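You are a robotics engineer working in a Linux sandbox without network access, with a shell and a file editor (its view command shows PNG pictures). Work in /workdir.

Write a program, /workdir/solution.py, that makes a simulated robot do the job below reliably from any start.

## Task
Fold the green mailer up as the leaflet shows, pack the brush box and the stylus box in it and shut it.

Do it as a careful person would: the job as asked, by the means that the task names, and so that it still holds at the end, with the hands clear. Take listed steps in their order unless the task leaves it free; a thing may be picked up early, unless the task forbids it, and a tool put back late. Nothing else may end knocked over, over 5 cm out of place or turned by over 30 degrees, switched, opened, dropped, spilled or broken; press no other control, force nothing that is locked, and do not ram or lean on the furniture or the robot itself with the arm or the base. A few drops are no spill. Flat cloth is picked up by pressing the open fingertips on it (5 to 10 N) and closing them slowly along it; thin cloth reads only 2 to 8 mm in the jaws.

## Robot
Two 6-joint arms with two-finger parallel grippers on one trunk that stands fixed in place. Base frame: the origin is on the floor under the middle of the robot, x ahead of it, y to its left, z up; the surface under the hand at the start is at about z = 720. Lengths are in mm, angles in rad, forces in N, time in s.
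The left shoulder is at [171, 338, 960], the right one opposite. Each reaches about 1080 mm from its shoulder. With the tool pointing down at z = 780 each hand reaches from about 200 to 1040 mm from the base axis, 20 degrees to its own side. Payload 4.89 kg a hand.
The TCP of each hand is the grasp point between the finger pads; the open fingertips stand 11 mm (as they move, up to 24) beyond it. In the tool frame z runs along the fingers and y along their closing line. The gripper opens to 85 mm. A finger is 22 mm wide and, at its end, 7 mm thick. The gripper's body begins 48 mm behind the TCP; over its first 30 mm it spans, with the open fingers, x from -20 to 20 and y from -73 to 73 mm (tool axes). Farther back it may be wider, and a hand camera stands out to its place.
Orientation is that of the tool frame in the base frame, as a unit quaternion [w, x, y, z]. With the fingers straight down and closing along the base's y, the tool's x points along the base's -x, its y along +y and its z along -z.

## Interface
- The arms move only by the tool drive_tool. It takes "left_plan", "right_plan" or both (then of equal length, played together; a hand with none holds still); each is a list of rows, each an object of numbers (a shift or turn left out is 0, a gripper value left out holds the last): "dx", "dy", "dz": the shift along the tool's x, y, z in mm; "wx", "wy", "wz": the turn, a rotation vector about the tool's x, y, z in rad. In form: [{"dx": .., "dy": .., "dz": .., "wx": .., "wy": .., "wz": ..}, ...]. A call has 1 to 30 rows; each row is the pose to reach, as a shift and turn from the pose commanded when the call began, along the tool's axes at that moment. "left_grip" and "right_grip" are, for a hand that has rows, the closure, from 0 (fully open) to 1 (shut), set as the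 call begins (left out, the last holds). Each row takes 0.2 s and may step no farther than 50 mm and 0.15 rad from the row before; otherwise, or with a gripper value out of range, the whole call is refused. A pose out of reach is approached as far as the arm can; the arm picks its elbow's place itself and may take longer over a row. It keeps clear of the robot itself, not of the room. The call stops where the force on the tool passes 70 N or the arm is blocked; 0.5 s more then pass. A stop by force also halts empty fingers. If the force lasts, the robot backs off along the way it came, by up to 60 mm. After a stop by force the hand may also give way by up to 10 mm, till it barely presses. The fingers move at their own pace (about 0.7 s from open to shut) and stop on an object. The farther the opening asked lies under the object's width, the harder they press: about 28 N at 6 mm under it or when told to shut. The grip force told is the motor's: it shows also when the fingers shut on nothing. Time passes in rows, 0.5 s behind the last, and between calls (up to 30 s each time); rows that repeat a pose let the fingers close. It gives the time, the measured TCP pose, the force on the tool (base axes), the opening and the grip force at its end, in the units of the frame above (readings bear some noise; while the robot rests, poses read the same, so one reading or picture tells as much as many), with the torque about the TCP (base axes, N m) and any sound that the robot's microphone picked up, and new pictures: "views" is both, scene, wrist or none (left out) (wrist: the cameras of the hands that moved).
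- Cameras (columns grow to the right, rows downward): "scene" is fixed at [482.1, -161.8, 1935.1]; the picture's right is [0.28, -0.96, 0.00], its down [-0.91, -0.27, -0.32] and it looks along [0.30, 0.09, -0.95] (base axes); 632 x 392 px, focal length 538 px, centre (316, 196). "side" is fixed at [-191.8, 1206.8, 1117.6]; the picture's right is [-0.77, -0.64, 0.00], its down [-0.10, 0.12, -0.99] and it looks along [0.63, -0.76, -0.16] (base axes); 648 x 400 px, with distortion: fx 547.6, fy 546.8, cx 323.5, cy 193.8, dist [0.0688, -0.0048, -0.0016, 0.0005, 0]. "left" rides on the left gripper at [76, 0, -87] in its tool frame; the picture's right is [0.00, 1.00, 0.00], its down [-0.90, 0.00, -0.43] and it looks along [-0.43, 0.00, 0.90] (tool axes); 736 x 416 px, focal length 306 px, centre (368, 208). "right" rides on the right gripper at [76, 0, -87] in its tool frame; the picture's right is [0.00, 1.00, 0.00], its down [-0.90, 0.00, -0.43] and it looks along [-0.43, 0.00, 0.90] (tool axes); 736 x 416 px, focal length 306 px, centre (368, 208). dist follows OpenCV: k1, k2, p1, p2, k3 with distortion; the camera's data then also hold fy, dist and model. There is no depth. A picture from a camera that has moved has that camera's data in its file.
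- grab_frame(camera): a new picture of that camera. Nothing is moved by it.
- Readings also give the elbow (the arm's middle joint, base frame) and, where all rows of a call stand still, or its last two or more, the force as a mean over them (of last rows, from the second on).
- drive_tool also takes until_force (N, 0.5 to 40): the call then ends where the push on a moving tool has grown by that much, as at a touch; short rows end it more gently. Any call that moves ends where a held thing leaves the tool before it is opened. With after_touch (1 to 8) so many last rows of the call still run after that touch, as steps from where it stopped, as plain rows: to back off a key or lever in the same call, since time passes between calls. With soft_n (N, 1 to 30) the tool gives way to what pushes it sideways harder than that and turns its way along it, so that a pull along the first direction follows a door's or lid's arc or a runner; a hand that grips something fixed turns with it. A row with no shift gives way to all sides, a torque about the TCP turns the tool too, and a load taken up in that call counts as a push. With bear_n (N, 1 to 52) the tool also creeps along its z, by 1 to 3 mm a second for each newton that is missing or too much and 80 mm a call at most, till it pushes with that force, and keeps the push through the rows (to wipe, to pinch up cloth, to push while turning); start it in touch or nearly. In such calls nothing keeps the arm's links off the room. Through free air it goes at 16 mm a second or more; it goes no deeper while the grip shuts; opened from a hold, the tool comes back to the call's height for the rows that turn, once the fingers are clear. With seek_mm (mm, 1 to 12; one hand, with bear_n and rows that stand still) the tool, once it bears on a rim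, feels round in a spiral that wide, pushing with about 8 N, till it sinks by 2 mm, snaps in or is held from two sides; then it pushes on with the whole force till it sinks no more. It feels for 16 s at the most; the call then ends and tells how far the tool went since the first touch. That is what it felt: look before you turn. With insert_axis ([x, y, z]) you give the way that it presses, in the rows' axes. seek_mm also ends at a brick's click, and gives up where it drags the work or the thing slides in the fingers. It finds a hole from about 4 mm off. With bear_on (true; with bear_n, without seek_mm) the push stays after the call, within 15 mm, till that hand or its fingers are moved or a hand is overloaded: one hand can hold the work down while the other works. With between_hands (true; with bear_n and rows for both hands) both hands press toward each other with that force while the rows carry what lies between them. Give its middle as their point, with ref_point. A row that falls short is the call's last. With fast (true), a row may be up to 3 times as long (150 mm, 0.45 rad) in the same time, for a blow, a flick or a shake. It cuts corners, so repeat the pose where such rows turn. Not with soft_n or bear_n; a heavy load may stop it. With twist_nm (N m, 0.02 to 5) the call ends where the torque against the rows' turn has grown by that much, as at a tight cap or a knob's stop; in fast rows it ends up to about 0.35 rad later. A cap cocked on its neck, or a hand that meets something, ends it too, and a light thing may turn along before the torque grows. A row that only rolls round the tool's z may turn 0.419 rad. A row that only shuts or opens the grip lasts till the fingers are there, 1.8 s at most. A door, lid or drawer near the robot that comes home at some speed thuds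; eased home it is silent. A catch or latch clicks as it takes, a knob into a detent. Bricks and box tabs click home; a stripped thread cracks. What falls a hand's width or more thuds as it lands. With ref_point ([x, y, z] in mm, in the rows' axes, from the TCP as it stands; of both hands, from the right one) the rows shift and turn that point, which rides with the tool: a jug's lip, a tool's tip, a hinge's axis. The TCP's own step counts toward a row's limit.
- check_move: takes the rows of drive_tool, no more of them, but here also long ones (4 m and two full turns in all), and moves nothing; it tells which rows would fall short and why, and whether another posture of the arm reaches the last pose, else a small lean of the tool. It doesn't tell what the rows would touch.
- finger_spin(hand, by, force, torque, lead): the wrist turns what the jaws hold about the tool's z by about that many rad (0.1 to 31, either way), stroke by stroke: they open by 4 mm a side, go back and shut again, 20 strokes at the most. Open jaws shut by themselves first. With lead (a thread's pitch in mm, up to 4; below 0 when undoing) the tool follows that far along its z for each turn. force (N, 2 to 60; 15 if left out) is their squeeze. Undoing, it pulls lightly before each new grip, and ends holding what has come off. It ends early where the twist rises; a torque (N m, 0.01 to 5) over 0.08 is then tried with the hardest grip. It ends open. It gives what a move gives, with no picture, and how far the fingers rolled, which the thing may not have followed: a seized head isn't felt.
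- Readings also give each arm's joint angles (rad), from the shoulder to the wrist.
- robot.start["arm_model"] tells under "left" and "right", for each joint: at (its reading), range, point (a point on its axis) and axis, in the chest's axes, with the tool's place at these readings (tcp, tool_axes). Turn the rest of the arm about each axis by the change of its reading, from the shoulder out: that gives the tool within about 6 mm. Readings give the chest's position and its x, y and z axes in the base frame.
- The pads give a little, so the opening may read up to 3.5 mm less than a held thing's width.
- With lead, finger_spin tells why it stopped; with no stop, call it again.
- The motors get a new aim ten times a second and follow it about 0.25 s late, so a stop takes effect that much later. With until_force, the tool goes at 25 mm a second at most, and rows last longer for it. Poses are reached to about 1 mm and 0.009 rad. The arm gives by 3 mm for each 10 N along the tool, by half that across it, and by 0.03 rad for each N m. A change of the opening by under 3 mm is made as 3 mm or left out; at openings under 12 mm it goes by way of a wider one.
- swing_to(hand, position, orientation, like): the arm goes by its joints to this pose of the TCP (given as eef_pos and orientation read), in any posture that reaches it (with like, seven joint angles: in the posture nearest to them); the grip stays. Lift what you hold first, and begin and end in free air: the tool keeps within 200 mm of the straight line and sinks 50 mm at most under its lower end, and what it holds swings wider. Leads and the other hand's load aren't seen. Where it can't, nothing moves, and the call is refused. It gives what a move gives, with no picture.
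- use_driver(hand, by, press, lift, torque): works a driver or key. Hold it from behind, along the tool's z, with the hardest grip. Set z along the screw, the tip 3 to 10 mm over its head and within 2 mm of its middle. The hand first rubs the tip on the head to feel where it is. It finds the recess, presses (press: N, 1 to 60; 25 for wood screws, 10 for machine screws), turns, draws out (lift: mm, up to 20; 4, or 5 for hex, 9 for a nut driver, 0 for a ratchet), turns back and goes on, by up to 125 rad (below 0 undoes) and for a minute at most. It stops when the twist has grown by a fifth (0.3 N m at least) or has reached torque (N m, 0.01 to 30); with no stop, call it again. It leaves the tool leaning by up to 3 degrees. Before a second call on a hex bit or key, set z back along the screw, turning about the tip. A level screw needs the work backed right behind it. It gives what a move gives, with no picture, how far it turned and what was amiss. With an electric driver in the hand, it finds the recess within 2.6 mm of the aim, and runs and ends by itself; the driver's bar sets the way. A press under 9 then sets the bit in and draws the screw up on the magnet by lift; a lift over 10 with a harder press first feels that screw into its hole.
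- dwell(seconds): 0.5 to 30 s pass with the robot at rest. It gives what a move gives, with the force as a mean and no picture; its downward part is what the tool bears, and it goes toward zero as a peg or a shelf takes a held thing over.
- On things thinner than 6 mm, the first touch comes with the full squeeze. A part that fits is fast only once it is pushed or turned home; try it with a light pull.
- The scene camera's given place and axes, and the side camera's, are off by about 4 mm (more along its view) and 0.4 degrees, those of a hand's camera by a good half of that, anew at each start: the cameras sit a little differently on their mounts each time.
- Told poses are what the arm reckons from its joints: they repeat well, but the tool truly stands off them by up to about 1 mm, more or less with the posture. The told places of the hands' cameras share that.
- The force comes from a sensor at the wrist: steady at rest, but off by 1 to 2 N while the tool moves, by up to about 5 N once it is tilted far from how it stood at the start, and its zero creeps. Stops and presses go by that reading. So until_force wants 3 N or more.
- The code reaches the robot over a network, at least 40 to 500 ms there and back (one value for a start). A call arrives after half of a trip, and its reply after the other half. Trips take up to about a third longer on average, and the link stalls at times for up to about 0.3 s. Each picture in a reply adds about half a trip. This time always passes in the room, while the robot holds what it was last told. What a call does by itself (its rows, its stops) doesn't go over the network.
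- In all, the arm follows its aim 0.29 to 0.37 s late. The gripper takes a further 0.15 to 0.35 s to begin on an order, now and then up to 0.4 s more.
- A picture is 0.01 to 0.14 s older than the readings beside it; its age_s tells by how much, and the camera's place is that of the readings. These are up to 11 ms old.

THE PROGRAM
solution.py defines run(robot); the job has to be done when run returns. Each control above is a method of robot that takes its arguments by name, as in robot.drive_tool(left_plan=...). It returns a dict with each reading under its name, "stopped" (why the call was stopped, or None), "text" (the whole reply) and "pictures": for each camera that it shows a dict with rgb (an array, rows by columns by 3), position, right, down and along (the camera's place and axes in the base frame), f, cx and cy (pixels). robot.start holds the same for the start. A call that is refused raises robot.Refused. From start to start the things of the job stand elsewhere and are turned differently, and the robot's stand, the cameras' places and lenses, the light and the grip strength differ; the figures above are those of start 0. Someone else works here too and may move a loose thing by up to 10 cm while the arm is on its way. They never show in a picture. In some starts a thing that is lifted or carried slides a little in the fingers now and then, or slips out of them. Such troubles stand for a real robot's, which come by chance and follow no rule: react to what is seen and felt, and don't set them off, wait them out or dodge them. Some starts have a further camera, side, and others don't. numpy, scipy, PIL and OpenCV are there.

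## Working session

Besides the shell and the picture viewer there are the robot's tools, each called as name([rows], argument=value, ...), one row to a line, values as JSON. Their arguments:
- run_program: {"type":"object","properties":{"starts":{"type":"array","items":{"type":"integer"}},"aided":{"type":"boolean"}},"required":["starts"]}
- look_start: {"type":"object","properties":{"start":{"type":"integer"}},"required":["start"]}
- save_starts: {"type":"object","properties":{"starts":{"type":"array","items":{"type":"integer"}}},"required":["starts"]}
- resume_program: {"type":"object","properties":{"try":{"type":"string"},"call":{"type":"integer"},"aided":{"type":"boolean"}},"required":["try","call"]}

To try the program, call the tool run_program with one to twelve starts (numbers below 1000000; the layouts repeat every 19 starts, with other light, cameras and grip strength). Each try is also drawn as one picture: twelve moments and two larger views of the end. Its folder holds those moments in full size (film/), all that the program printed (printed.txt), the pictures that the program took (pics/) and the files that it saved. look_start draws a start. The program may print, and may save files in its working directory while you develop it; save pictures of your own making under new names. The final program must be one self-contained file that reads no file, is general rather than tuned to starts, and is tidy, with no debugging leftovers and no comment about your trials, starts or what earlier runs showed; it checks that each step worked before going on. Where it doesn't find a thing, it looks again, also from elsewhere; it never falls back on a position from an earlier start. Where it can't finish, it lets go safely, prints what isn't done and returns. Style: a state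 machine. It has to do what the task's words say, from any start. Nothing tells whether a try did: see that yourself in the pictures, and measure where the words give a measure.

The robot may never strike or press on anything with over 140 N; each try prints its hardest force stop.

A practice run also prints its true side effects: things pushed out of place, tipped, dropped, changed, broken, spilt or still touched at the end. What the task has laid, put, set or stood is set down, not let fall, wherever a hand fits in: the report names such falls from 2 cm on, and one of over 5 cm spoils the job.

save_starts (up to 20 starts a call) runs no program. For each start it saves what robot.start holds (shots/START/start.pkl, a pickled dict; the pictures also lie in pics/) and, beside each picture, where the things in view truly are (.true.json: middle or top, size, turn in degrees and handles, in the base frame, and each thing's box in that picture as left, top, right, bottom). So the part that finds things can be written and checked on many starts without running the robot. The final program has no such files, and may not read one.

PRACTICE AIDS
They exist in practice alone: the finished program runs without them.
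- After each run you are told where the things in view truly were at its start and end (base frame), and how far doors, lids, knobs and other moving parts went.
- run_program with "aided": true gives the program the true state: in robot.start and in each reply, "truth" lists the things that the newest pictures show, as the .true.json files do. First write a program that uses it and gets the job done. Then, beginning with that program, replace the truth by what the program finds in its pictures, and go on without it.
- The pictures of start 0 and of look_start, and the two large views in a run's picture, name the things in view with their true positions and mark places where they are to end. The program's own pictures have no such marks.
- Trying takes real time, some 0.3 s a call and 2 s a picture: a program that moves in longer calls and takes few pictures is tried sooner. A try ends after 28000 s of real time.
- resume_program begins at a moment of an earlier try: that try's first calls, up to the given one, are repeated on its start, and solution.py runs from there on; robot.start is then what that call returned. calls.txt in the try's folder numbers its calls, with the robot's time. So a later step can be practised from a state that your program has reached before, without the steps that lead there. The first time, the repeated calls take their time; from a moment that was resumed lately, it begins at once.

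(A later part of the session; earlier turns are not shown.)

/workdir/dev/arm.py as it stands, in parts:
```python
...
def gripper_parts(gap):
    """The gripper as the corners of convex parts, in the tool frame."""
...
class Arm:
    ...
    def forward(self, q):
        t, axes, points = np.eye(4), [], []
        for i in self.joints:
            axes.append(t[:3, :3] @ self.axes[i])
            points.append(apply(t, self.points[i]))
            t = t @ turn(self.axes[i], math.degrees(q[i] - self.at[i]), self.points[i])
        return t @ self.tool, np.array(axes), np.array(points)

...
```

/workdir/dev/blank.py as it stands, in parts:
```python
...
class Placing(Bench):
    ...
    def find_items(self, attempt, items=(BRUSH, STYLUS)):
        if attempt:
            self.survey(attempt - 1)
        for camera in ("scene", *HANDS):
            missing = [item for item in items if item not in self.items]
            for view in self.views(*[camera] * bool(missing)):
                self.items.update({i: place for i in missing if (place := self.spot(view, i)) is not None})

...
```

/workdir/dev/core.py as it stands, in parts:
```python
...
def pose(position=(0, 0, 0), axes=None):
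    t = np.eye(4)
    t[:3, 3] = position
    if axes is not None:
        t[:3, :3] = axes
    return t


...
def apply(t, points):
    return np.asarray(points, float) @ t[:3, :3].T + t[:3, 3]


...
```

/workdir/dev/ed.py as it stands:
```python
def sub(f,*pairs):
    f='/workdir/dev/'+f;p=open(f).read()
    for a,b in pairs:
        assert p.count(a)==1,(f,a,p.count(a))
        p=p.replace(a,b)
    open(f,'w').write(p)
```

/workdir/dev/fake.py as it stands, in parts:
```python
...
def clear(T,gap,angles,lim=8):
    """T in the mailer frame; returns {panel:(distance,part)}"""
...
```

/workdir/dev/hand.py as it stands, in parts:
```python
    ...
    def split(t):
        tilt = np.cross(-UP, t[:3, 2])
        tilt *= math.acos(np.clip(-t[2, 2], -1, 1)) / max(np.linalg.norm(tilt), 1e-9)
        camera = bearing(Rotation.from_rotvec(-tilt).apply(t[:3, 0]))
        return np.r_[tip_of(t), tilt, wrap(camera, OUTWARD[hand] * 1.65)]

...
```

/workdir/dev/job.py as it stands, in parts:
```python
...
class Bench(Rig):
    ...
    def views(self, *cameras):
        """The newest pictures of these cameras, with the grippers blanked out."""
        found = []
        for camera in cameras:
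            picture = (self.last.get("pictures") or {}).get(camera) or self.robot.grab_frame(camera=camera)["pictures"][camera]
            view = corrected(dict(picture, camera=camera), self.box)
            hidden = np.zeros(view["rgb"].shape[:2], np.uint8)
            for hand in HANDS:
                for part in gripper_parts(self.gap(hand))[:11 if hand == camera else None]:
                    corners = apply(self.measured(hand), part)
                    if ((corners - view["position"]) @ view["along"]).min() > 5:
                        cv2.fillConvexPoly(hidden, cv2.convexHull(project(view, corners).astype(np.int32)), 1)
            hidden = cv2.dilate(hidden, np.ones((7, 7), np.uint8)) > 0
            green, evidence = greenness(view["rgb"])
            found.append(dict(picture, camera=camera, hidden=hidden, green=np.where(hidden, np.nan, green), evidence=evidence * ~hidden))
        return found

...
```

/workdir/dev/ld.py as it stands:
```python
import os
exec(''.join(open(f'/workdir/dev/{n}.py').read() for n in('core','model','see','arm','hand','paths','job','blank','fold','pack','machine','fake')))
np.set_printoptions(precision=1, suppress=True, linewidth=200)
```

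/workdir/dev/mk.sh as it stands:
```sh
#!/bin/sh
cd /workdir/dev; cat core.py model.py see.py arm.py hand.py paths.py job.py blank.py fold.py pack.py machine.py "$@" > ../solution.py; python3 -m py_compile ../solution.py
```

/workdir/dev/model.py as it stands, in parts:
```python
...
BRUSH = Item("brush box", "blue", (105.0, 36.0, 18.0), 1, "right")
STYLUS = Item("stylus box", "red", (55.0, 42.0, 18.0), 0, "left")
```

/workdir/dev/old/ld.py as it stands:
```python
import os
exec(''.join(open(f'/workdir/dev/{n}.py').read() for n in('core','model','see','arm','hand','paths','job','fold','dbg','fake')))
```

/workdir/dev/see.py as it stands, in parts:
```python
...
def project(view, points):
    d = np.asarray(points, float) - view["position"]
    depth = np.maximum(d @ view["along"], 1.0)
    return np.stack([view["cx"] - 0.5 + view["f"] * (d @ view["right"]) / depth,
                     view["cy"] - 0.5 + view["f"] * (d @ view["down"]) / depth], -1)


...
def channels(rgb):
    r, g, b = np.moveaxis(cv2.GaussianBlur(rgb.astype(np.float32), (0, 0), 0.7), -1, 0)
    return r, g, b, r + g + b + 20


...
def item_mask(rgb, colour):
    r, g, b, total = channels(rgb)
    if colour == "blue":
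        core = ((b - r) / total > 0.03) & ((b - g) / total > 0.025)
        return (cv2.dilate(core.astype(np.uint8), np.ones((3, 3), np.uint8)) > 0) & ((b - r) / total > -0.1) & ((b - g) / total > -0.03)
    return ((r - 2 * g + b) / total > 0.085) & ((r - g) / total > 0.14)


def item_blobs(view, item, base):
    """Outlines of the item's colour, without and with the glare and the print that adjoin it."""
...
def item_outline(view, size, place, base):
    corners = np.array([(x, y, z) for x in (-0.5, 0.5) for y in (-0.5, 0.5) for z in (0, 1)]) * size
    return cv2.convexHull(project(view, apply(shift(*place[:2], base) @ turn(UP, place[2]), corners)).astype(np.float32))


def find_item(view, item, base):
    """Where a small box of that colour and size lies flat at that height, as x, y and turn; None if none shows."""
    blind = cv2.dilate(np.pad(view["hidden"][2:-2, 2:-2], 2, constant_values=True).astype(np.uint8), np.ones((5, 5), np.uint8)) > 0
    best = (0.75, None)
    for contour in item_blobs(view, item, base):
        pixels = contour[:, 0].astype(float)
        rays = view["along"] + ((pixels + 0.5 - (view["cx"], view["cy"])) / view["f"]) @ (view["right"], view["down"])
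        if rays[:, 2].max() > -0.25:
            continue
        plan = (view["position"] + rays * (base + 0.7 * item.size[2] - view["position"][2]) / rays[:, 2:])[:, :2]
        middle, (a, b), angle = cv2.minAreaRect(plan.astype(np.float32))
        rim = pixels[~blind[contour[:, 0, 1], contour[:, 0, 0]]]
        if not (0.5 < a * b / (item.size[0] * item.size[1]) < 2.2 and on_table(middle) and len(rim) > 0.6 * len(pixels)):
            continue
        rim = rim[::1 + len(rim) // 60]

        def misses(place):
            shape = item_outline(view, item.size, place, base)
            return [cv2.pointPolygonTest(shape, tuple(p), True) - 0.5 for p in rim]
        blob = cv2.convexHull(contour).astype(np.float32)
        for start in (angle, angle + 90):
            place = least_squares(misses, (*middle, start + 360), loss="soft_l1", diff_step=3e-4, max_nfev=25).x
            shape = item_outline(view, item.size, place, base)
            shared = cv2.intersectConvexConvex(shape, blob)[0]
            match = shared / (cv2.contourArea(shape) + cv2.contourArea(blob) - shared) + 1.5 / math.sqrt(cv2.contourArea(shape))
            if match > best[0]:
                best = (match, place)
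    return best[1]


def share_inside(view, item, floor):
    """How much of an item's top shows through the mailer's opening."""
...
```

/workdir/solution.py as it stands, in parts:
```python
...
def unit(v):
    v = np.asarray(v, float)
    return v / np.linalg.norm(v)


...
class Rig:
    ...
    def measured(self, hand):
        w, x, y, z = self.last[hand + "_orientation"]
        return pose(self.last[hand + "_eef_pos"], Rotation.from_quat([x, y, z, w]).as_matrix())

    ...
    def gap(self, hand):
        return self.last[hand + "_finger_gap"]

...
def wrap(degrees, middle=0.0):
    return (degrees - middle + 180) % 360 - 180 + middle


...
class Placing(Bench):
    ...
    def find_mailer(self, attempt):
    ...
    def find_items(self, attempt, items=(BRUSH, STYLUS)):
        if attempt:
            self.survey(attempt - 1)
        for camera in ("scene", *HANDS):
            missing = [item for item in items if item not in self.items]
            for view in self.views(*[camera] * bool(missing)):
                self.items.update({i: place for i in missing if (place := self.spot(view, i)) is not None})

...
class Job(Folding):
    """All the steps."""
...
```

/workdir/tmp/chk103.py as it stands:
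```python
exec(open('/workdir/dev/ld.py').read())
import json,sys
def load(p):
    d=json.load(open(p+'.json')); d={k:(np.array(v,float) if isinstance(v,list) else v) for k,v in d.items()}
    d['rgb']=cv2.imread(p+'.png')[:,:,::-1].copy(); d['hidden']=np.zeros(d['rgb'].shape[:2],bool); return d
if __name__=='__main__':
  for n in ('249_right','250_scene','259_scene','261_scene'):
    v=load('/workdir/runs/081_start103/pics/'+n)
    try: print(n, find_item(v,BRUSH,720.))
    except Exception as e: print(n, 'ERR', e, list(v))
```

View /workdir/tmp/a.png

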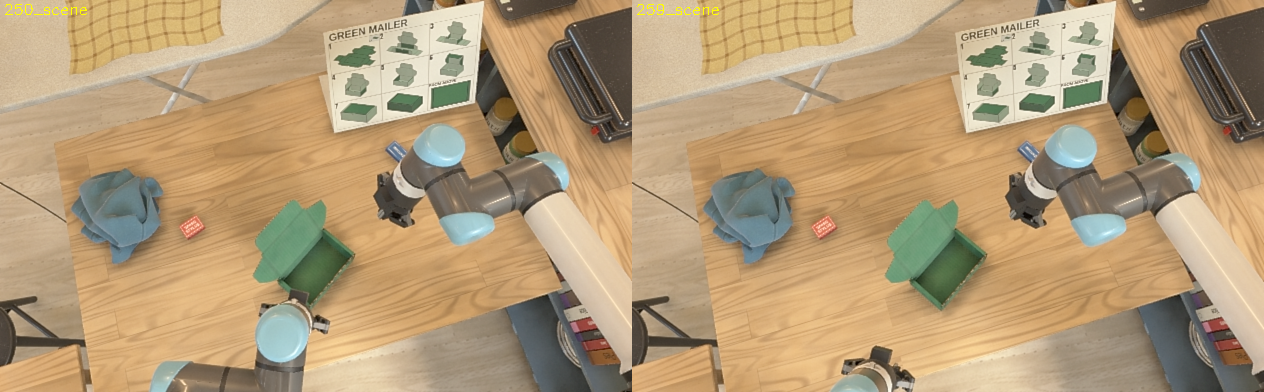

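```bash
cd /workdir && cat dev/arm.py; sed -n '/def survey/,/def find_items/p' dev/blank.py; cat >> tmp/chk103.py <<'E'
def tool(p):
    d=json.load(open(p+'.json'))
    C=np.column_stack([d['right'],d['down'],d['along']]); T=np.column_stack([[0,1,0],[-.903,0,-.43],[-.43,0,.903]])
    R=C@T.T; return pose(np.array(d['position'])-R@[76,0,-87],R)
if __name__=='__main__':
  P='/workdir/runs/081_start103/pics/'
  for n,l,r in (('250_scene','248_left','249_right'),):
    v=load(P+n); hid=np.zeros(v['rgb'].shape[:2],np.uint8)
    for t,g in ((tool(P+l),30),(tool(P+r),0)):
        for part in gripper_parts(g):
            cv2.fillConvexPoly(hid,cv2.convexHull(project(v,apply(t,part)).astype(np.int32)),1)
    v['hidden']=cv2.dilate(hid,np.ones((7,7),np.uint8))>0
    pl=find_item(v,BRUSH,720.); print(n,pl)
    im=v['rgb'][:,:,::-1].copy(); im[v['hidden']]//=2
    for c in item_blobs(v,BRUSH,720.): cv2.polylines(im,[c],True,(0,255,255))
    if pl is not None: cv2.polylines(im,[item_outline(v,BRUSH.size,pl,720.).astype(np.int32)],True,(0,0,255))
    cv2.imwrite('/workdir/tmp/a.png',cv2.resize(im,None,fx=1.8,fy=1.8))
E
python3 tmp/chk103.py
```

```text
# ---------------------------------------------------------------- the arms

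def tip_length(gap):
    """How far the fingertips stand beyond the TCP."""
    return 24.2 - 0.92 * (57.15 - math.sqrt(57.15 ** 2 - (gap / 2 - 5) ** 2))


def gripper_parts(gap):
    """The gripper as the corners of convex parts, in the tool frame."""
    tip, pad = tip_length(gap), gap / 2
    knuckle = (63 + 10 * gap / 85, -66 - 24 * gap / 85)

    def block(x, corners, x0=0.0):
        return np.array([(x0 + s * x, y, z) for s in (-1, 1) for y, z in corners], float)

    def drum(radius, near, far):
        return np.array([(radius * math.cos(a), radius * math.sin(a), z) for a in np.arange(16) * math.pi / 8 for z in (near, far)])

    finger = [block(11, [(pad, tip), (pad + 6.5, tip), (pad + 6.5, tip - 38), (pad, tip - 38)]),
              block(8.5, [(pad + 6, tip - 7.5), (pad + 12.5, tip - 7.5), (pad + 13, tip - 40), (pad + 6, tip - 40)]),
              block(13.5, [(pad + 1, tip - 38), (pad + 14, tip - 38), (pad + 30, tip - 53), (pad + 25, tip - 62), (pad + 1, tip - 52)]),
              block(7, [(pad + 18, tip - 50), (pad + 30, tip - 50), knuckle, (40, -95), (25, -80)]),
              block(20, [(pad + 2, tip - 44), (pad + 14, tip - 48), (20, -90), (6, -85)])]
    return finger + [p * (1, -1, 1) for p in finger] + [
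        block(16, [(-28, -49), (28, -49), (43, -85), (38, -106), (-38, -106), (-43, -85)]),
        drum(38, -103, -200), drum(52, -195, -295),
        block(12, [(-18, -84), (18, -84), (18, -124), (-18, -124)], -47),
        block(19, [(-16, -85), (16, -85), (16, -118), (-16, -118)], 82),
        block(17, [(-8, -103), (8, -103), (8, -128), (-8, -128)], 52)]


class Arm:
    """One arm's kinematics."""

    def __init__(self, model, chest):
        self.at, self.range = np.array(model["at"]), np.array(model["range"])
        self.joints = [i for i, axis in enumerate(model["axis"]) if any(axis)]
        self.axes, self.points = np.array(model["axis"]), np.array(model["point"]) + chest
        self.tool = pose(np.array(model["tcp"]) + chest, np.array(model["tool_axes"]).T)

    def forward(self, q):
        t, axes, points = np.eye(4), [], []
        for i in self.joints:
            axes.append(t[:3, :3] @ self.axes[i])
            points.append(apply(t, self.points[i]))
            t = t @ turn(self.axes[i], math.degrees(q[i] - self.at[i]), self.points[i])
        return t @ self.tool, np.array(axes), np.array(points)

    def reaches(self, goal):
        """Whether the tool can stand at a pose, rolled as it may be, with the elbow still bent."""
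        q = self.at.copy()
        for _ in range(40):
            t, axes, points = self.forward(q)
            miss = np.r_[(goal - t)[:3, 3] / 300, (goal - t)[:3, 2]]
            if np.linalg.norm(miss) < 2e-3:
                return q[3] > 0.3
            slopes = np.vstack([np.cross(axes, t[:3, 3] - points).T / 300, np.cross(axes, t[:3, 2]).T])
            change = np.linalg.solve(slopes.T @ slopes + 1e-3 * np.eye(6), slopes.T @ miss)
            q[self.joints] += change * min(1.0, 0.4 / abs(change).max())
            q = np.clip(q, *self.range.T)
        return False
    def survey(self, attempt):
        """Lifts both hands to a place from which they see the table; each attempt has its own."""
        x, y = ((560, 300), (700, 220), (480, 420))[attempt % 3]
        goals = {h: tip_at((x, -y * s, TABLE + 300), stance(180 - 25 * s)) for h, s in SIDES.items()}
        self.travel(**{h: [self.lifted(h, 260), goals[h]] for h in HANDS}, rest=2, views="both")

    def find_mailer(self, attempt):
        if attempt:
            self.survey(attempt - 1)
        views = self.views("scene", *(HANDS if attempt else ()))
        match, rough = search_mailer(views, self.box, np.arange(-180, 180, 4))
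        if match > 0.6 and on_table((rough["x"], rough["y"])):
            self.box = self.measure(views, rough, {}, 10.0)[0]
            self.lane = 0.75 * self.box["y"] + 0.25 * WORK_PLACE[1]
            self.work_place = WORK_PLACE + (np.clip(self.box["x"] - 853, 0.0, 22.0), 0.0)
            self.facts.add("found")

    def find_items(self, attempt, items=(BRUSH, STYLUS)):
249_right None
250_scene [ 874.3 -444.3  600.1]
259_scene [ 871.3 -441.6  419.1]
261_scene [ 912.6 -349.3  385. ]
250_scene None
```

View /workdir/tmp/a.png

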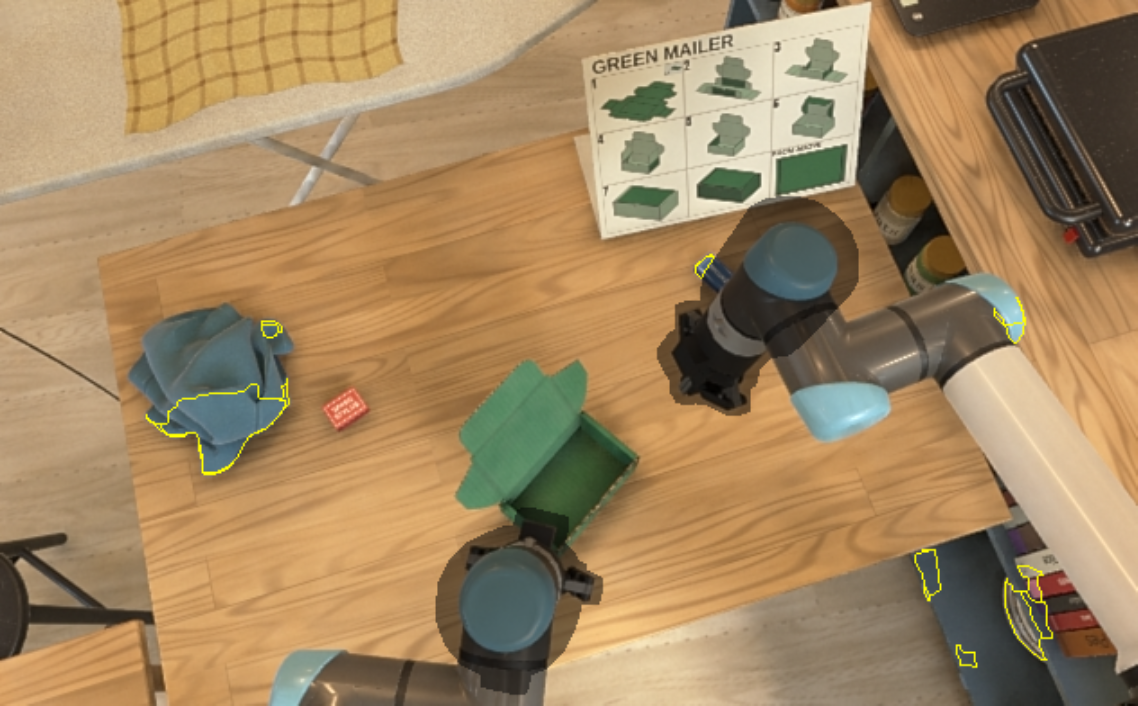

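```bash
cd /workdir && cat > tmp/chk103b.py <<'E'
__name__='x'
exec(open('/workdir/tmp/chk103.py').read())
P='/workdir/runs/081_start103/pics/'
v=load(P+'248_left'); hid=np.zeros(v['rgb'].shape[:2],np.uint8)
for t,g,n in ((tool(P+'248_left'),30,11),(tool(P+'249_right'),0,None)):
    for part in gripper_parts(g)[:n]:
        c=apply(t,part)
        if ((c-v['position'])@v['along']).min()>5: cv2.fillConvexPoly(hid,cv2.convexHull(project(v,c).astype(np.int32)),1)
v['hidden']=cv2.dilate(hid,np.ones((7,7),np.uint8))>0
pl=find_item(v,BRUSH,720.); print(pl)
im=v['rgb'][:,:,::-1].copy(); im[v['hidden']]//=2
for c in item_blobs(v,BRUSH,720.): cv2.polylines(im,[c],True,(0,255,255))
if pl is not None: cv2.polylines(im,[item_outline(v,BRUSH.size,pl,720.).astype(np.int32)],True,(0,0,255))
cv2.imwrite('/workdir/tmp/a.png',cv2.resize(im,None,fx=1.4,fy=1.4))
E
python3 tmp/chk103b.py
```

```text
[1038.1  344.7  388.8]
```

View /workdir/tmp/a.png

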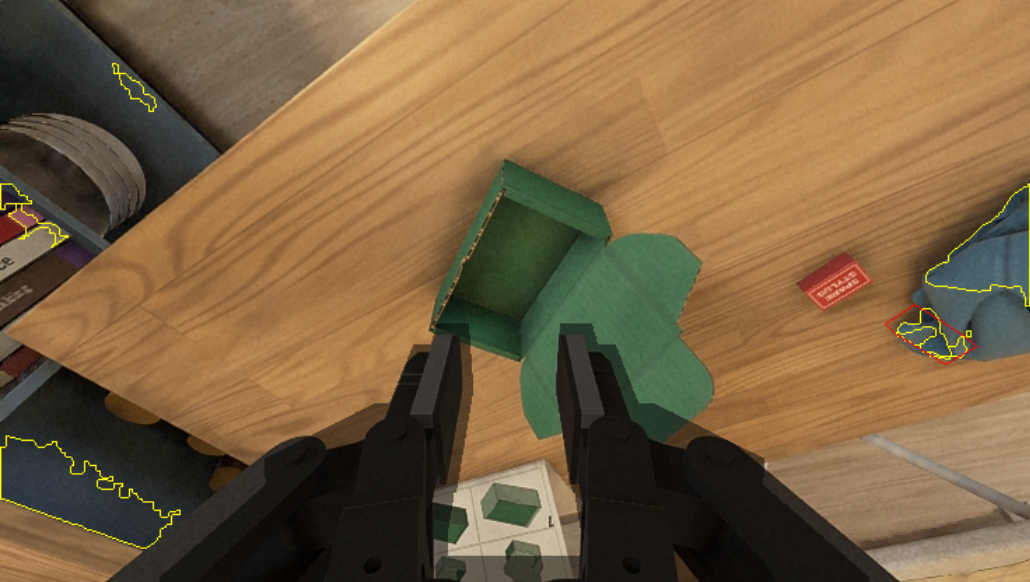

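```bash
cd /workdir && sed -n '/^def channels/,/^def /p' dev/see.py | head -8; cat > tmp/ring.py <<'E'
import sys
part=int(sys.argv[1])
__name__='x'
exec(open('/workdir/tmp/chk103.py').read())
import glob,pickle
def ring_share(v,item,place,base):
    ring=np.zeros(v['hidden'].shape,np.uint8)
    for margin,value in ((30,1),(12,0)):
        cv2.fillConvexPoly(ring,item_outline(v,np.add(item.size,(margin,margin,0)),place,base).astype(np.int32),value)
    r,g,b,total=channels(v['rgb']); m=(ring>0)&~v['hidden']
    return ((b-r)/total>0.02)[m].mean(), (((b-r)/total>0.02)&((b-g)/total>-0.02))[m].mean()
out=[]
runs=sorted(glob.glob('/workdir/runs/078_*')+glob.glob('/workdir/runs/080_*')+glob.glob('/workdir/runs/081_*'))[part::2]
for run in runs:
    last={}
    for f in sorted(glob.glob(run+'/pics/*.png')):
        p=f[:-4]; cam=p.split('_')[-1]
        if cam=='side': continue
        if cam!='scene': last[cam]=tool(p)
        v=load(p); hid=np.zeros(v['rgb'].shape[:2],np.uint8)
        for h,t in last.items():
            if cam!='scene' and h!=cam: continue
            for prt in gripper_parts(56)[:11 if h==cam else None]:
                c=apply(t,prt)
                if ((c-v['position'])@v['along']).min()>5: cv2.fillConvexPoly(hid,cv2.convexHull(project(v,c).astype(np.int32)),1)
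        v['hidden']=cv2.dilate(hid,np.ones((7,7),np.uint8))>0
        pl=find_item(v,BRUSH,720.)
        if pl is not None: out.append((run.split('/')[-1],p.split('/')[-1],pl,*ring_share(v,BRUSH,pl,720.)))
pickle.dump(out,open('/workdir/tmp/ring%d.pkl'%part,'wb'))
E
(OMP_NUM_THREADS=1 python3 tmp/ring.py 0 & OMP_NUM_THREADS=1 python3 tmp/ring.py 1; wait) 2>&1 | tail -5
python3 - <<'E'
import pickle,numpy as np
o=sum((pickle.load(open('/workdir/tmp/ring%d.pkl'%i,'rb')) for i in (0,1)),[])
first={}
for r,n,pl,a,b in o:
    if n=='000_scene': first[r]=pl[:2]
good=[];bad=[]
for r,n,pl,a,b in o:
    near=min(np.linalg.norm(pl[:2]-q) for q in (first.get(r,(0,0)),(670,-400),(650,-480),(770,-450),(703,-9)))
    (good if near<30 else bad).append((r,n,pl[:2].round(),round(a,2),round(b,2)))
print(len(good),len(bad))
print(*sorted(good,key=lambda x:-x[4])[:6],sep='\n');print('--- elsewhere')
for x in sorted(bad,key=lambda x:x[4])[:70]: print(*x)
E
```

```text
def channels(rgb):
    r, g, b = np.moveaxis(cv2.GaussianBlur(rgb.astype(np.float32), (0, 0), 0.7), -1, 0)
    return r, g, b, r + g + b + 20


def greenness(rgb):
587 72
('080_start96', '263_scene', array([ 675., -391.]), np.float64(0.27), np.float64(0.27))
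('080_start98', '000_left', array([1023., -313.]), np.float64(0.01), np.float64(0.01))
('078_start70', '000_left', array([ 867., -257.]), np.float64(0.0), np.float64(0.0))
('078_start70', '000_right', array([ 872., -260.]), np.float64(0.0), np.float64(0.0))
('078_start70', '000_scene', array([ 867., -259.]), np.float64(0.0), np.float64(0.0))
('078_start70', '001_right', array([ 869., -259.]), np.float64(0.0), np.float64(0.0))
--- elsewhere
078_start70 255_scene [ 845. -225.] 0.0 0.0
078_start70 256_right [ 846. -225.] 0.0 0.0
078_start70 257_right [ 846. -225.] 0.0 0.0
078_start74 243_right [ 734. -232.] 0.0 0.0
078_start74 243_scene [ 739. -232.] 0.0 0.0
078_start74 244_right [ 735. -231.] 0.0 0.0
078_start74 245_right [ 735. -230.] 0.0 0.0
078_start74 262_right [ 734. -231.] 0.0 0.0
078_start74 262_scene [ 738. -231.] 0.0 0.0
078_start74 263_right [ 734. -230.] 0.0 0.0
078_start74 264_right [ 734. -230.] 0.0 0.0
078_start78 291_scene [ 826. -289.] 0.0 0.0
078_start78 292_right [ 827. -288.] 0.0 0.0
078_start78 293_right [ 827. -288.] 0.0 0.0
081_start102 258_left [1011. -344.] 0.0 0.0
078_start71 003_scene [ 905. -323.] 0.0 0.0
078_start71 005_scene [ 905. -323.] 0.0 0.0
078_start71 014_scene [ 905. -323.] 0.0 0.0
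078_start71 261_scene [ 905. -323.] 0.0 0.0
078_start71 262_right [ 913. -316.] 0.0 0.0
078_start71 263_right [ 913. -317.] 0.0 0.0
078_start77 000_left [ 871. -220.] 0.0 0.0
078_start77 000_right [ 871. -218.] 0.0 0.0
078_start77 001_right [ 870. -218.] 0.0 0.0
078_start77 002_right [ 870. -218.] 0.0 0.0
078_start86 123_left [1010. -235.] 0.0 0.0
080_start90 250_scene [ 908. -318.] 0.0 0.0
080_start90 251_right [ 911. -319.] 0.0 0.0
080_start90 252_right [ 910. -318.] 0.0 0.0
080_start98 032_left [1172. -307.] 0.02 0.0
078_start86 273_left [ 696. -459.] 0.01 0.01
081_start105 289_left [ 692. -453.] 0.02 0.02
080_start93 298_right [781. 515.] 0.06 0.06
080_start94 335_right [991. 261.] 0.08 0.08
080_start94 328_right [991. 263.] 0.09 0.09
078_start71 020_scene [455. 247.] 0.12 0.12
081_start101 325_right [756. 207.] 0.12 0.12
080_start95 087_left [1014.  442.] 0.19 0.19
080_start93 243_scene [ 718. -551.] 0.22 0.22
080_start91 273_left [ 424. -255.] 0.23 0.23
078_start79 296_left [1132.  344.] 0.23 0.23
080_start91 281_left [ 426. -271.] 0.24 0.24
080_start88 091_right [1037.  364.] 0.24 0.24
080_start98 350_left [ 506. -329.] 0.25 0.25
080_start87 315_left [976. 394.] 0.27 0.27
080_start92 209_left [1092.  400.] 0.27 0.27
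080_start87 048_left [975. 395.] 0.3 0.3
080_start92 264_left [1092.  401.] 0.3 0.3
080_start87 182_left [979. 395.] 0.31 0.31
080_start87 188_left [981. 397.] 0.31 0.31
080_start87 191_left [977. 395.] 0.31 0.31
080_start87 312_left [975. 394.] 0.31 0.31
080_start87 294_left [979. 395.] 0.32 0.32
078_start71 000_right [1037.  365.] 0.32 0.32
080_start92 146_left [1094.  401.] 0.32 0.32
080_start98 284_left [ 466. -281.] 0.32 0.32
080_start92 329_left [1094.  401.] 0.33 0.33
081_start103 158_left [1041.  343.] 0.33 0.33
080_start87 017_left [978. 395.] 0.34 0.34
080_start87 045_left [979. 395.] 0.34 0.34
080_start92 161_left [1094.  402.] 0.34 0.34
080_start87 035_left [976. 394.] 0.35 0.35
080_start87 246_left [977. 398.] 0.35 0.35
081_start103 030_left [1040.  343.] 0.35 0.35
078_start74 091_right [955. 419.] 0.36 0.36
081_start103 248_left [1038.  345.] 0.36 0.36
078_start85 100_right [951. 384.] 0.4 0.4
078_start72 029_left [ 428. -154.] 0.45 0.45
080_start88 275_scene [ 726. -255.] 0.51 0.51
080_start88 241_scene [ 725. -254.] 0.55 0.55
```

```bash
cd /workdir/dev && python3 - <<'E'
exec(open('ed.py').read())
sub('see.py',
('''def find_item(view, item, base):
''','''def stands_out(view, item, place, base):
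    """Whether an outline has little of a like colour round it, and so is no mere patch on a larger thing."""
    ring = np.zeros(view["hidden"].shape, np.uint8)
    for margin, value in ((30, 1), (12, 0)):
        cv2.fillConvexPoly(ring, item_outline(view, np.add(item.size, (margin, margin, 0)), place, base).astype(np.int32), value)
    r, g, b, total = channels(view["rgb"])
    alike = (b - r > 0.02 * total) & (g - b < 0.02 * total) if item.colour == "blue" else item_mask(view["rgb"], item.colour)
    around = (ring > 0) & ~view["hidden"]
    return (alike & around).sum() <= 0.1 * around.sum()


def find_item(view, item, base):
'''),
('''            if match > best[0]:
                best = (match, place)
    return best[1]


def share_inside''','''            if match > best[0] and stands_out(view, item, place, base):
                best = (match, place)
    return best[1]


def share_inside'''))
sub('blank.py',
('''            missing = [item for item in items if item not in self.items]
''','''            missing = [item for item in items if item not in self.items and camera in ("scene", item.hand)]
'''))
E
./mk.sh && python3 dry.py 0 q | tail -2; ./mk.sh; cd ..; ls shots | wc -l; ls shots | tr '\n' ' '; ls shots/$(ls shots | head -1) shots/$(ls shots | head -1)/pics; head -c 500 shots/$(ls shots | head -1)/pics/*scene.true.json
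```

```text
the mailer is folded, packed and shut
dry 0 227 calls 760 s
19
0 1 10 11 12 13 14 15 16 17 18 2 3 4 5 6 7 8 9 shots/0:
pics
start.pkl

shots/0/pics:
000_left.json
000_left.png
000_left.true.json
000_right.json
000_right.png
000_right.true.json
000_scene.json
000_scene.png
000_scene.true.json
000_side.json
000_side.png
000_side.true.json
{"time_s": 0.0, "things": [{"name": "green mailer", "centre": [826.0, 44.0, 721.0], "size": [176.0, 103.0, 3.0], "yaw": 113.0, "tilt": 0, "foot_top_z": [720.0, 723.0], "box": [234, 180, 313, 230]}, {"name": "brush box", "centre": [906.0, -216.0, 729.0], "size": [105.0, 36.0, 18.0], "yaw": -166.0, "tilt": 0, "foot_top_z": [720.0, 738.0], "box": [380, 180, 397, 225]}, {"name": "green mailer inside", "top": [822.0, 42.0, 723.0], "size": [132.0, 76.0], "yaw": 113.0}, {"name": "stylus box", "centre":
```

```bash
cd /workdir && cat > tmp/ring2.py <<'E'
import sys
part=int(sys.argv[1])
__name__='x'
exec(open('/workdir/tmp/chk103.py').read())
import glob,pickle
new=stands_out
flag=[]
def stands_out(*a):
    ok=new(*a)
    if not ok: flag.append(1)
    return ok or OLD
out=[];n=0
runs=sorted(sum((glob.glob('/workdir/'+g) for g in ('shots/*','runs/070_*','runs/078_*','runs/080_*','runs/081_*')),[]))[part::2]
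for run in runs:
    last={}
    for f in sorted(glob.glob(run+'/pics/*.png')):
        p=f[:-4]; cam=p.split('_')[-1]; k=int(p.split('/')[-1][:3])
        if cam=='side': continue
        if cam!='scene': last[cam]=tool(p)
        if 25<k<225: continue
        v=load(p); hid=np.zeros(v['rgb'].shape[:2],np.uint8)
        for h,t in last.items():
            for prt in gripper_parts(56)[:11 if h==cam else None]:
                c=apply(t,prt)
                if ((c-v['position'])@v['along']).min()>5: cv2.fillConvexPoly(hid,cv2.convexHull(project(v,c).astype(np.int32)),1)
        v['hidden']=cv2.dilate(hid,np.ones((7,7),np.uint8))>0
        for item in (BRUSH,STYLUS):
            if cam not in ('scene',item.hand): continue
            OLD=False; flag.clear(); pl=find_item(v,item,720.); n+=pl is not None
            if flag:
                OLD=True; po=find_item(v,item,720.)
                if pl is None or np.linalg.norm(pl[:2]-po[:2])>3: print(run.split('/')[-1],p.split('/')[-1],item.name,'old',po[:2].round(),'new',None if pl is None else pl[:2].round())
print('finds kept',n)
E
(OMP_NUM_THREADS=1 python3 tmp/ring2.py 0 & OMP_NUM_THREADS=1 python3 tmp/ring2.py 1; wait) 2>&1 | tail -40
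```

```text
078_start71 000_right brush box old [1037.  365.] new None
078_start71 020_scene brush box old [455. 247.] new [861. -63.]
080_start88 241_scene brush box old [ 725. -254.] new [ 923. -347.]
080_start88 275_scene brush box old [ 726. -255.] new None
080_start96 263_scene brush box old [ 675. -391.] new None
081_start101 325_right brush box old [756. 207.] new None
finds kept 443
080_start93 243_scene brush box old [ 718. -551.] new None
finds kept 500
```

```bash
cd /workdir && cat > tmp/show.py <<'E'
__name__='x'
exec(open('/workdir/tmp/chk103.py').read())
ims=[]
for run,n,pts in (('078_start71','020_scene',[(455,247),(861,-63)]),('080_start88','241_scene',[(725,-254),(923,-347)]),('080_start96','263_scene',[(675,-391)]),('080_start93','243_scene',[(718,-551)])):
    v=load(f'/workdir/runs/{run}/pics/{n}'); im=v['rgb'][:,:,::-1].copy()
    for p,c in zip(pts,((0,0,255),(0,255,255))): cv2.circle(im,tuple(int(a) for a in project(v,np.array([[*p,730.]]))[0]),24,c,1)
    ims.append(im)
cv2.imwrite('/workdir/tmp/a.png',np.vstack([np.hstack(ims[:2]),np.hstack(ims[2:])]))
E
python3 tmp/show.py; python3 - <<'E'
import pickle,numpy as np
s=pickle.load(open('/workdir/shots/0/start.pkl','rb'))
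m=s['arm_model']['right']; print(np.array(m['point']).round(), np.array(m['axis']).round(2), m['tcp'], s['right_elbow'], [k for k in s if 'joint' in k])
E
```

```text
[[  60. -420.    0.]
 [  60. -282.    0.]
 [  60. -282.    0.]
 [ 127. -413.  420.]
 [ 498. -412.  292.]
 [ 498. -285.  292.]
 [ 598. -285.  192.]] [[ 0.  0.  1.]
 [-0.  1.  0.]
 [ 0.  0.  0.]
 [-0.  1.  0.]
 [ 0. -1.  0.]
 [-1. -0.  0.]
 [ 0.  0. -1.]] [597.7, -285.1, 50.1] [126.9, -413.1, 1380.1] ['left_joint angles', 'right_joint angles']
```

View /workdir/tmp/a.png

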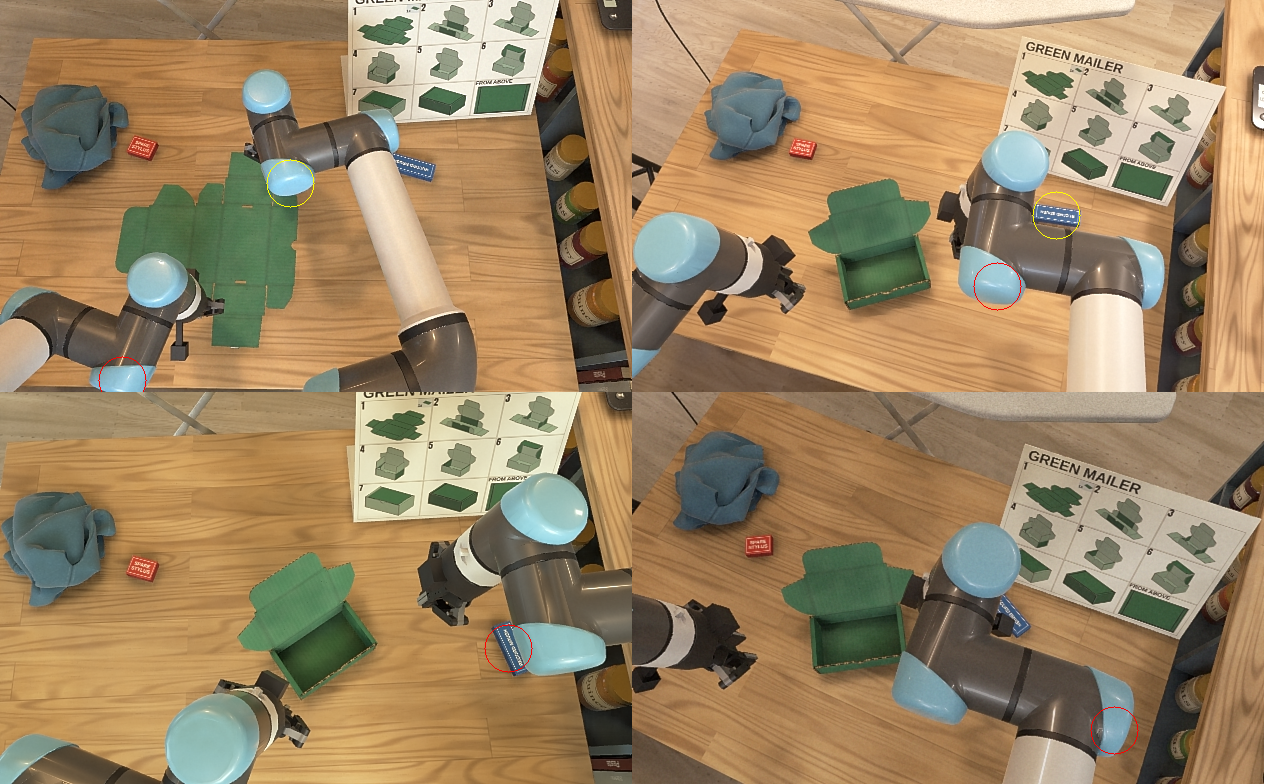

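```bash
cd /workdir/dev && python3 - <<'E'
exec(open('ed.py').read())
sub('arm.py',
('''    def reaches(self, goal):
''','''    def housings(self, q):
        """The housings of the elbow and the wrist, each as the corners of a ball round it."""
        ball = np.array([unit(np.subtract(k, 1)) for k in np.ndindex(3, 3, 3) if k != (1, 1, 1)])
        return [point + 82 * ball for point in self.forward(q)[2][2:5]]

    def reaches(self, goal):
'''))
sub('job.py',
('''"""The newest pictures of these cameras, with the grippers blanked out."""''','''"""The newest pictures of these cameras, with the robot's own parts blanked out."""'''),
('''                for part in gripper_parts(self.gap(hand))[:11 if hand == camera else None]:
                    corners = apply(self.measured(hand), part)
''','''                parts = [apply(self.measured(hand), part) for part in gripper_parts(self.gap(hand))[:11 if hand == camera else None]]
                if camera == "scene":
                    parts += self.arms[hand].housings(self.last[hand + "_joint angles"])
                for corners in parts:
'''))
E
grep -n "joint" fake.py dry.py | head -5; ./mk.sh && python3 dry.py 0 q | tail -2; ./mk.sh; cd ..; cat > tmp/show2.py <<'E'
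exec(open('/workdir/solution.py').read())
import pickle,json
class R:
    def __init__(s,st): s.start=st
ims=[]
base=pickle.load(open('/workdir/shots/18/start.pkl','rb'))
for n in range(19):
    st=pickle.load(open(f'/workdir/shots/{n}/start.pkl','rb')); j=Job(R(st)); j.find_mailer(0); j.find_items(0)
    T={t['name']:t for c in ('scene','left','right') for t in json.load(open(f'/workdir/shots/{n}/pics/000_{c}.true.json'))['things']}
    m=T['green mailer']
    print(n,'found' in j.facts,round(np.hypot(j.box['x']-m['centre'][0],j.box['y']-m['centre'][1])),round(wrap(j.box['yaw']-m['yaw'])),{i.name:round(np.linalg.norm(p[:2]-T[i.name]['centre'][:2])) for i,p in j.items.items()})
    if n==8: v=j.views('scene')[0]; im=v['rgb'][:,:,::-1].copy(); im[v['hidden']]//=2; ims.append(im)
p=pickle.load(open('/workdir/runs/079_start75/probe.pkl','rb'))
st=dict(p['start'],pictures=p['more']['scene']['pictures']); st.setdefault('arm_model',base['arm_model'])
v=Job(R(st)).views('scene')[0]; im=v['rgb'][:,:,::-1].copy(); im[v['hidden']]//=2; ims.append(im)
cv2.imwrite('/workdir/tmp/a.png',np.hstack(ims))
E
python3 tmp/show2.py
```

```text
fake.py:34:        """The joint angles for a pose, reached from q without a change of posture; None where there are none."""
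fake.py:43:            q[self.joints] += change * min(1.0, 0.4 / abs(change).max())
fake.py:51:    q=np.array(S0[h+'_joint angles']);a=ARMS[h].forward(q)[0];prev=a
dry.py:53:        s.q={h:np.array(S[h+'_joint angles']) for h in s.arms}
dry.py:58:            r[h+'_eef_pos']=list(T[:3,3]);r[h+'_orientation']=list(np.roll(R.from_matrix(T[:3,:3]).as_quat(),1));r[h+'_joint angles']=list(s.q[h])
the mailer is folded, packed and shut
dry 0 227 calls 760 s
0 True 5 0 {'brush box': 3, 'stylus box': 4}
1 True 6 0 {'brush box': 6, 'stylus box': 3}
2 True 7 0 {'brush box': 10, 'stylus box': 6}
3 True 2 0 {'brush box': 4, 'stylus box': 1}
4 True 11 -1 {'brush box': 11, 'stylus box': 10}
5 True 13 0 {'brush box': 14, 'stylus box': 15}
6 True 0 -1 {'brush box': 1, 'stylus box': 1}
7 True 7 0 {'brush box': 6, 'stylus box': 7}
8 True 5 0 {'brush box': 5, 'stylus box': 7}
9 True 3 0 {'brush box': 4, 'stylus box': 4}
10 True 4 0 {'brush box': 4, 'stylus box': 2}
11 True 9 -1 {'brush box': 10, 'stylus box': 10}
12 True 10 0 {'brush box': 13, 'stylus box': 9}
13 True 6 0 {'brush box': 8, 'stylus box': 9}
14 True 3 0 {'brush box': 5, 'stylus box': 1}
15 True 10 0 {'brush box': 5, 'stylus box': 10}
16 True 9 0 {'brush box': 12, 'stylus box': 8}
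17 True 4 1 {'brush box': 1, 'stylus box': 4}
18 True 5 0 {'brush box': 4, 'stylus box': 6}
```

View /workdir/tmp/a.png

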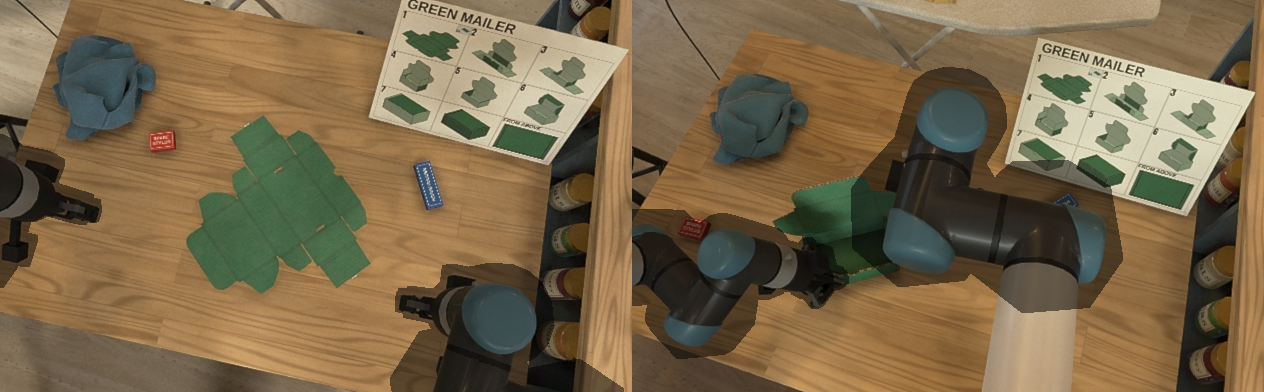

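```bash
cd /workdir/dev && sed -i 's/point + 82 \* ball/point + 75 * ball/' arm.py && ./mk.sh && cd .. && python3 tmp/show2.py | grep -c "True.*brush.*stylus" && cp solution.py tmp/final_v4.py && md5sum solution.py
```

```text
19
e2b63bfddfdcc3d254af57a2834994ae  solution.py
```

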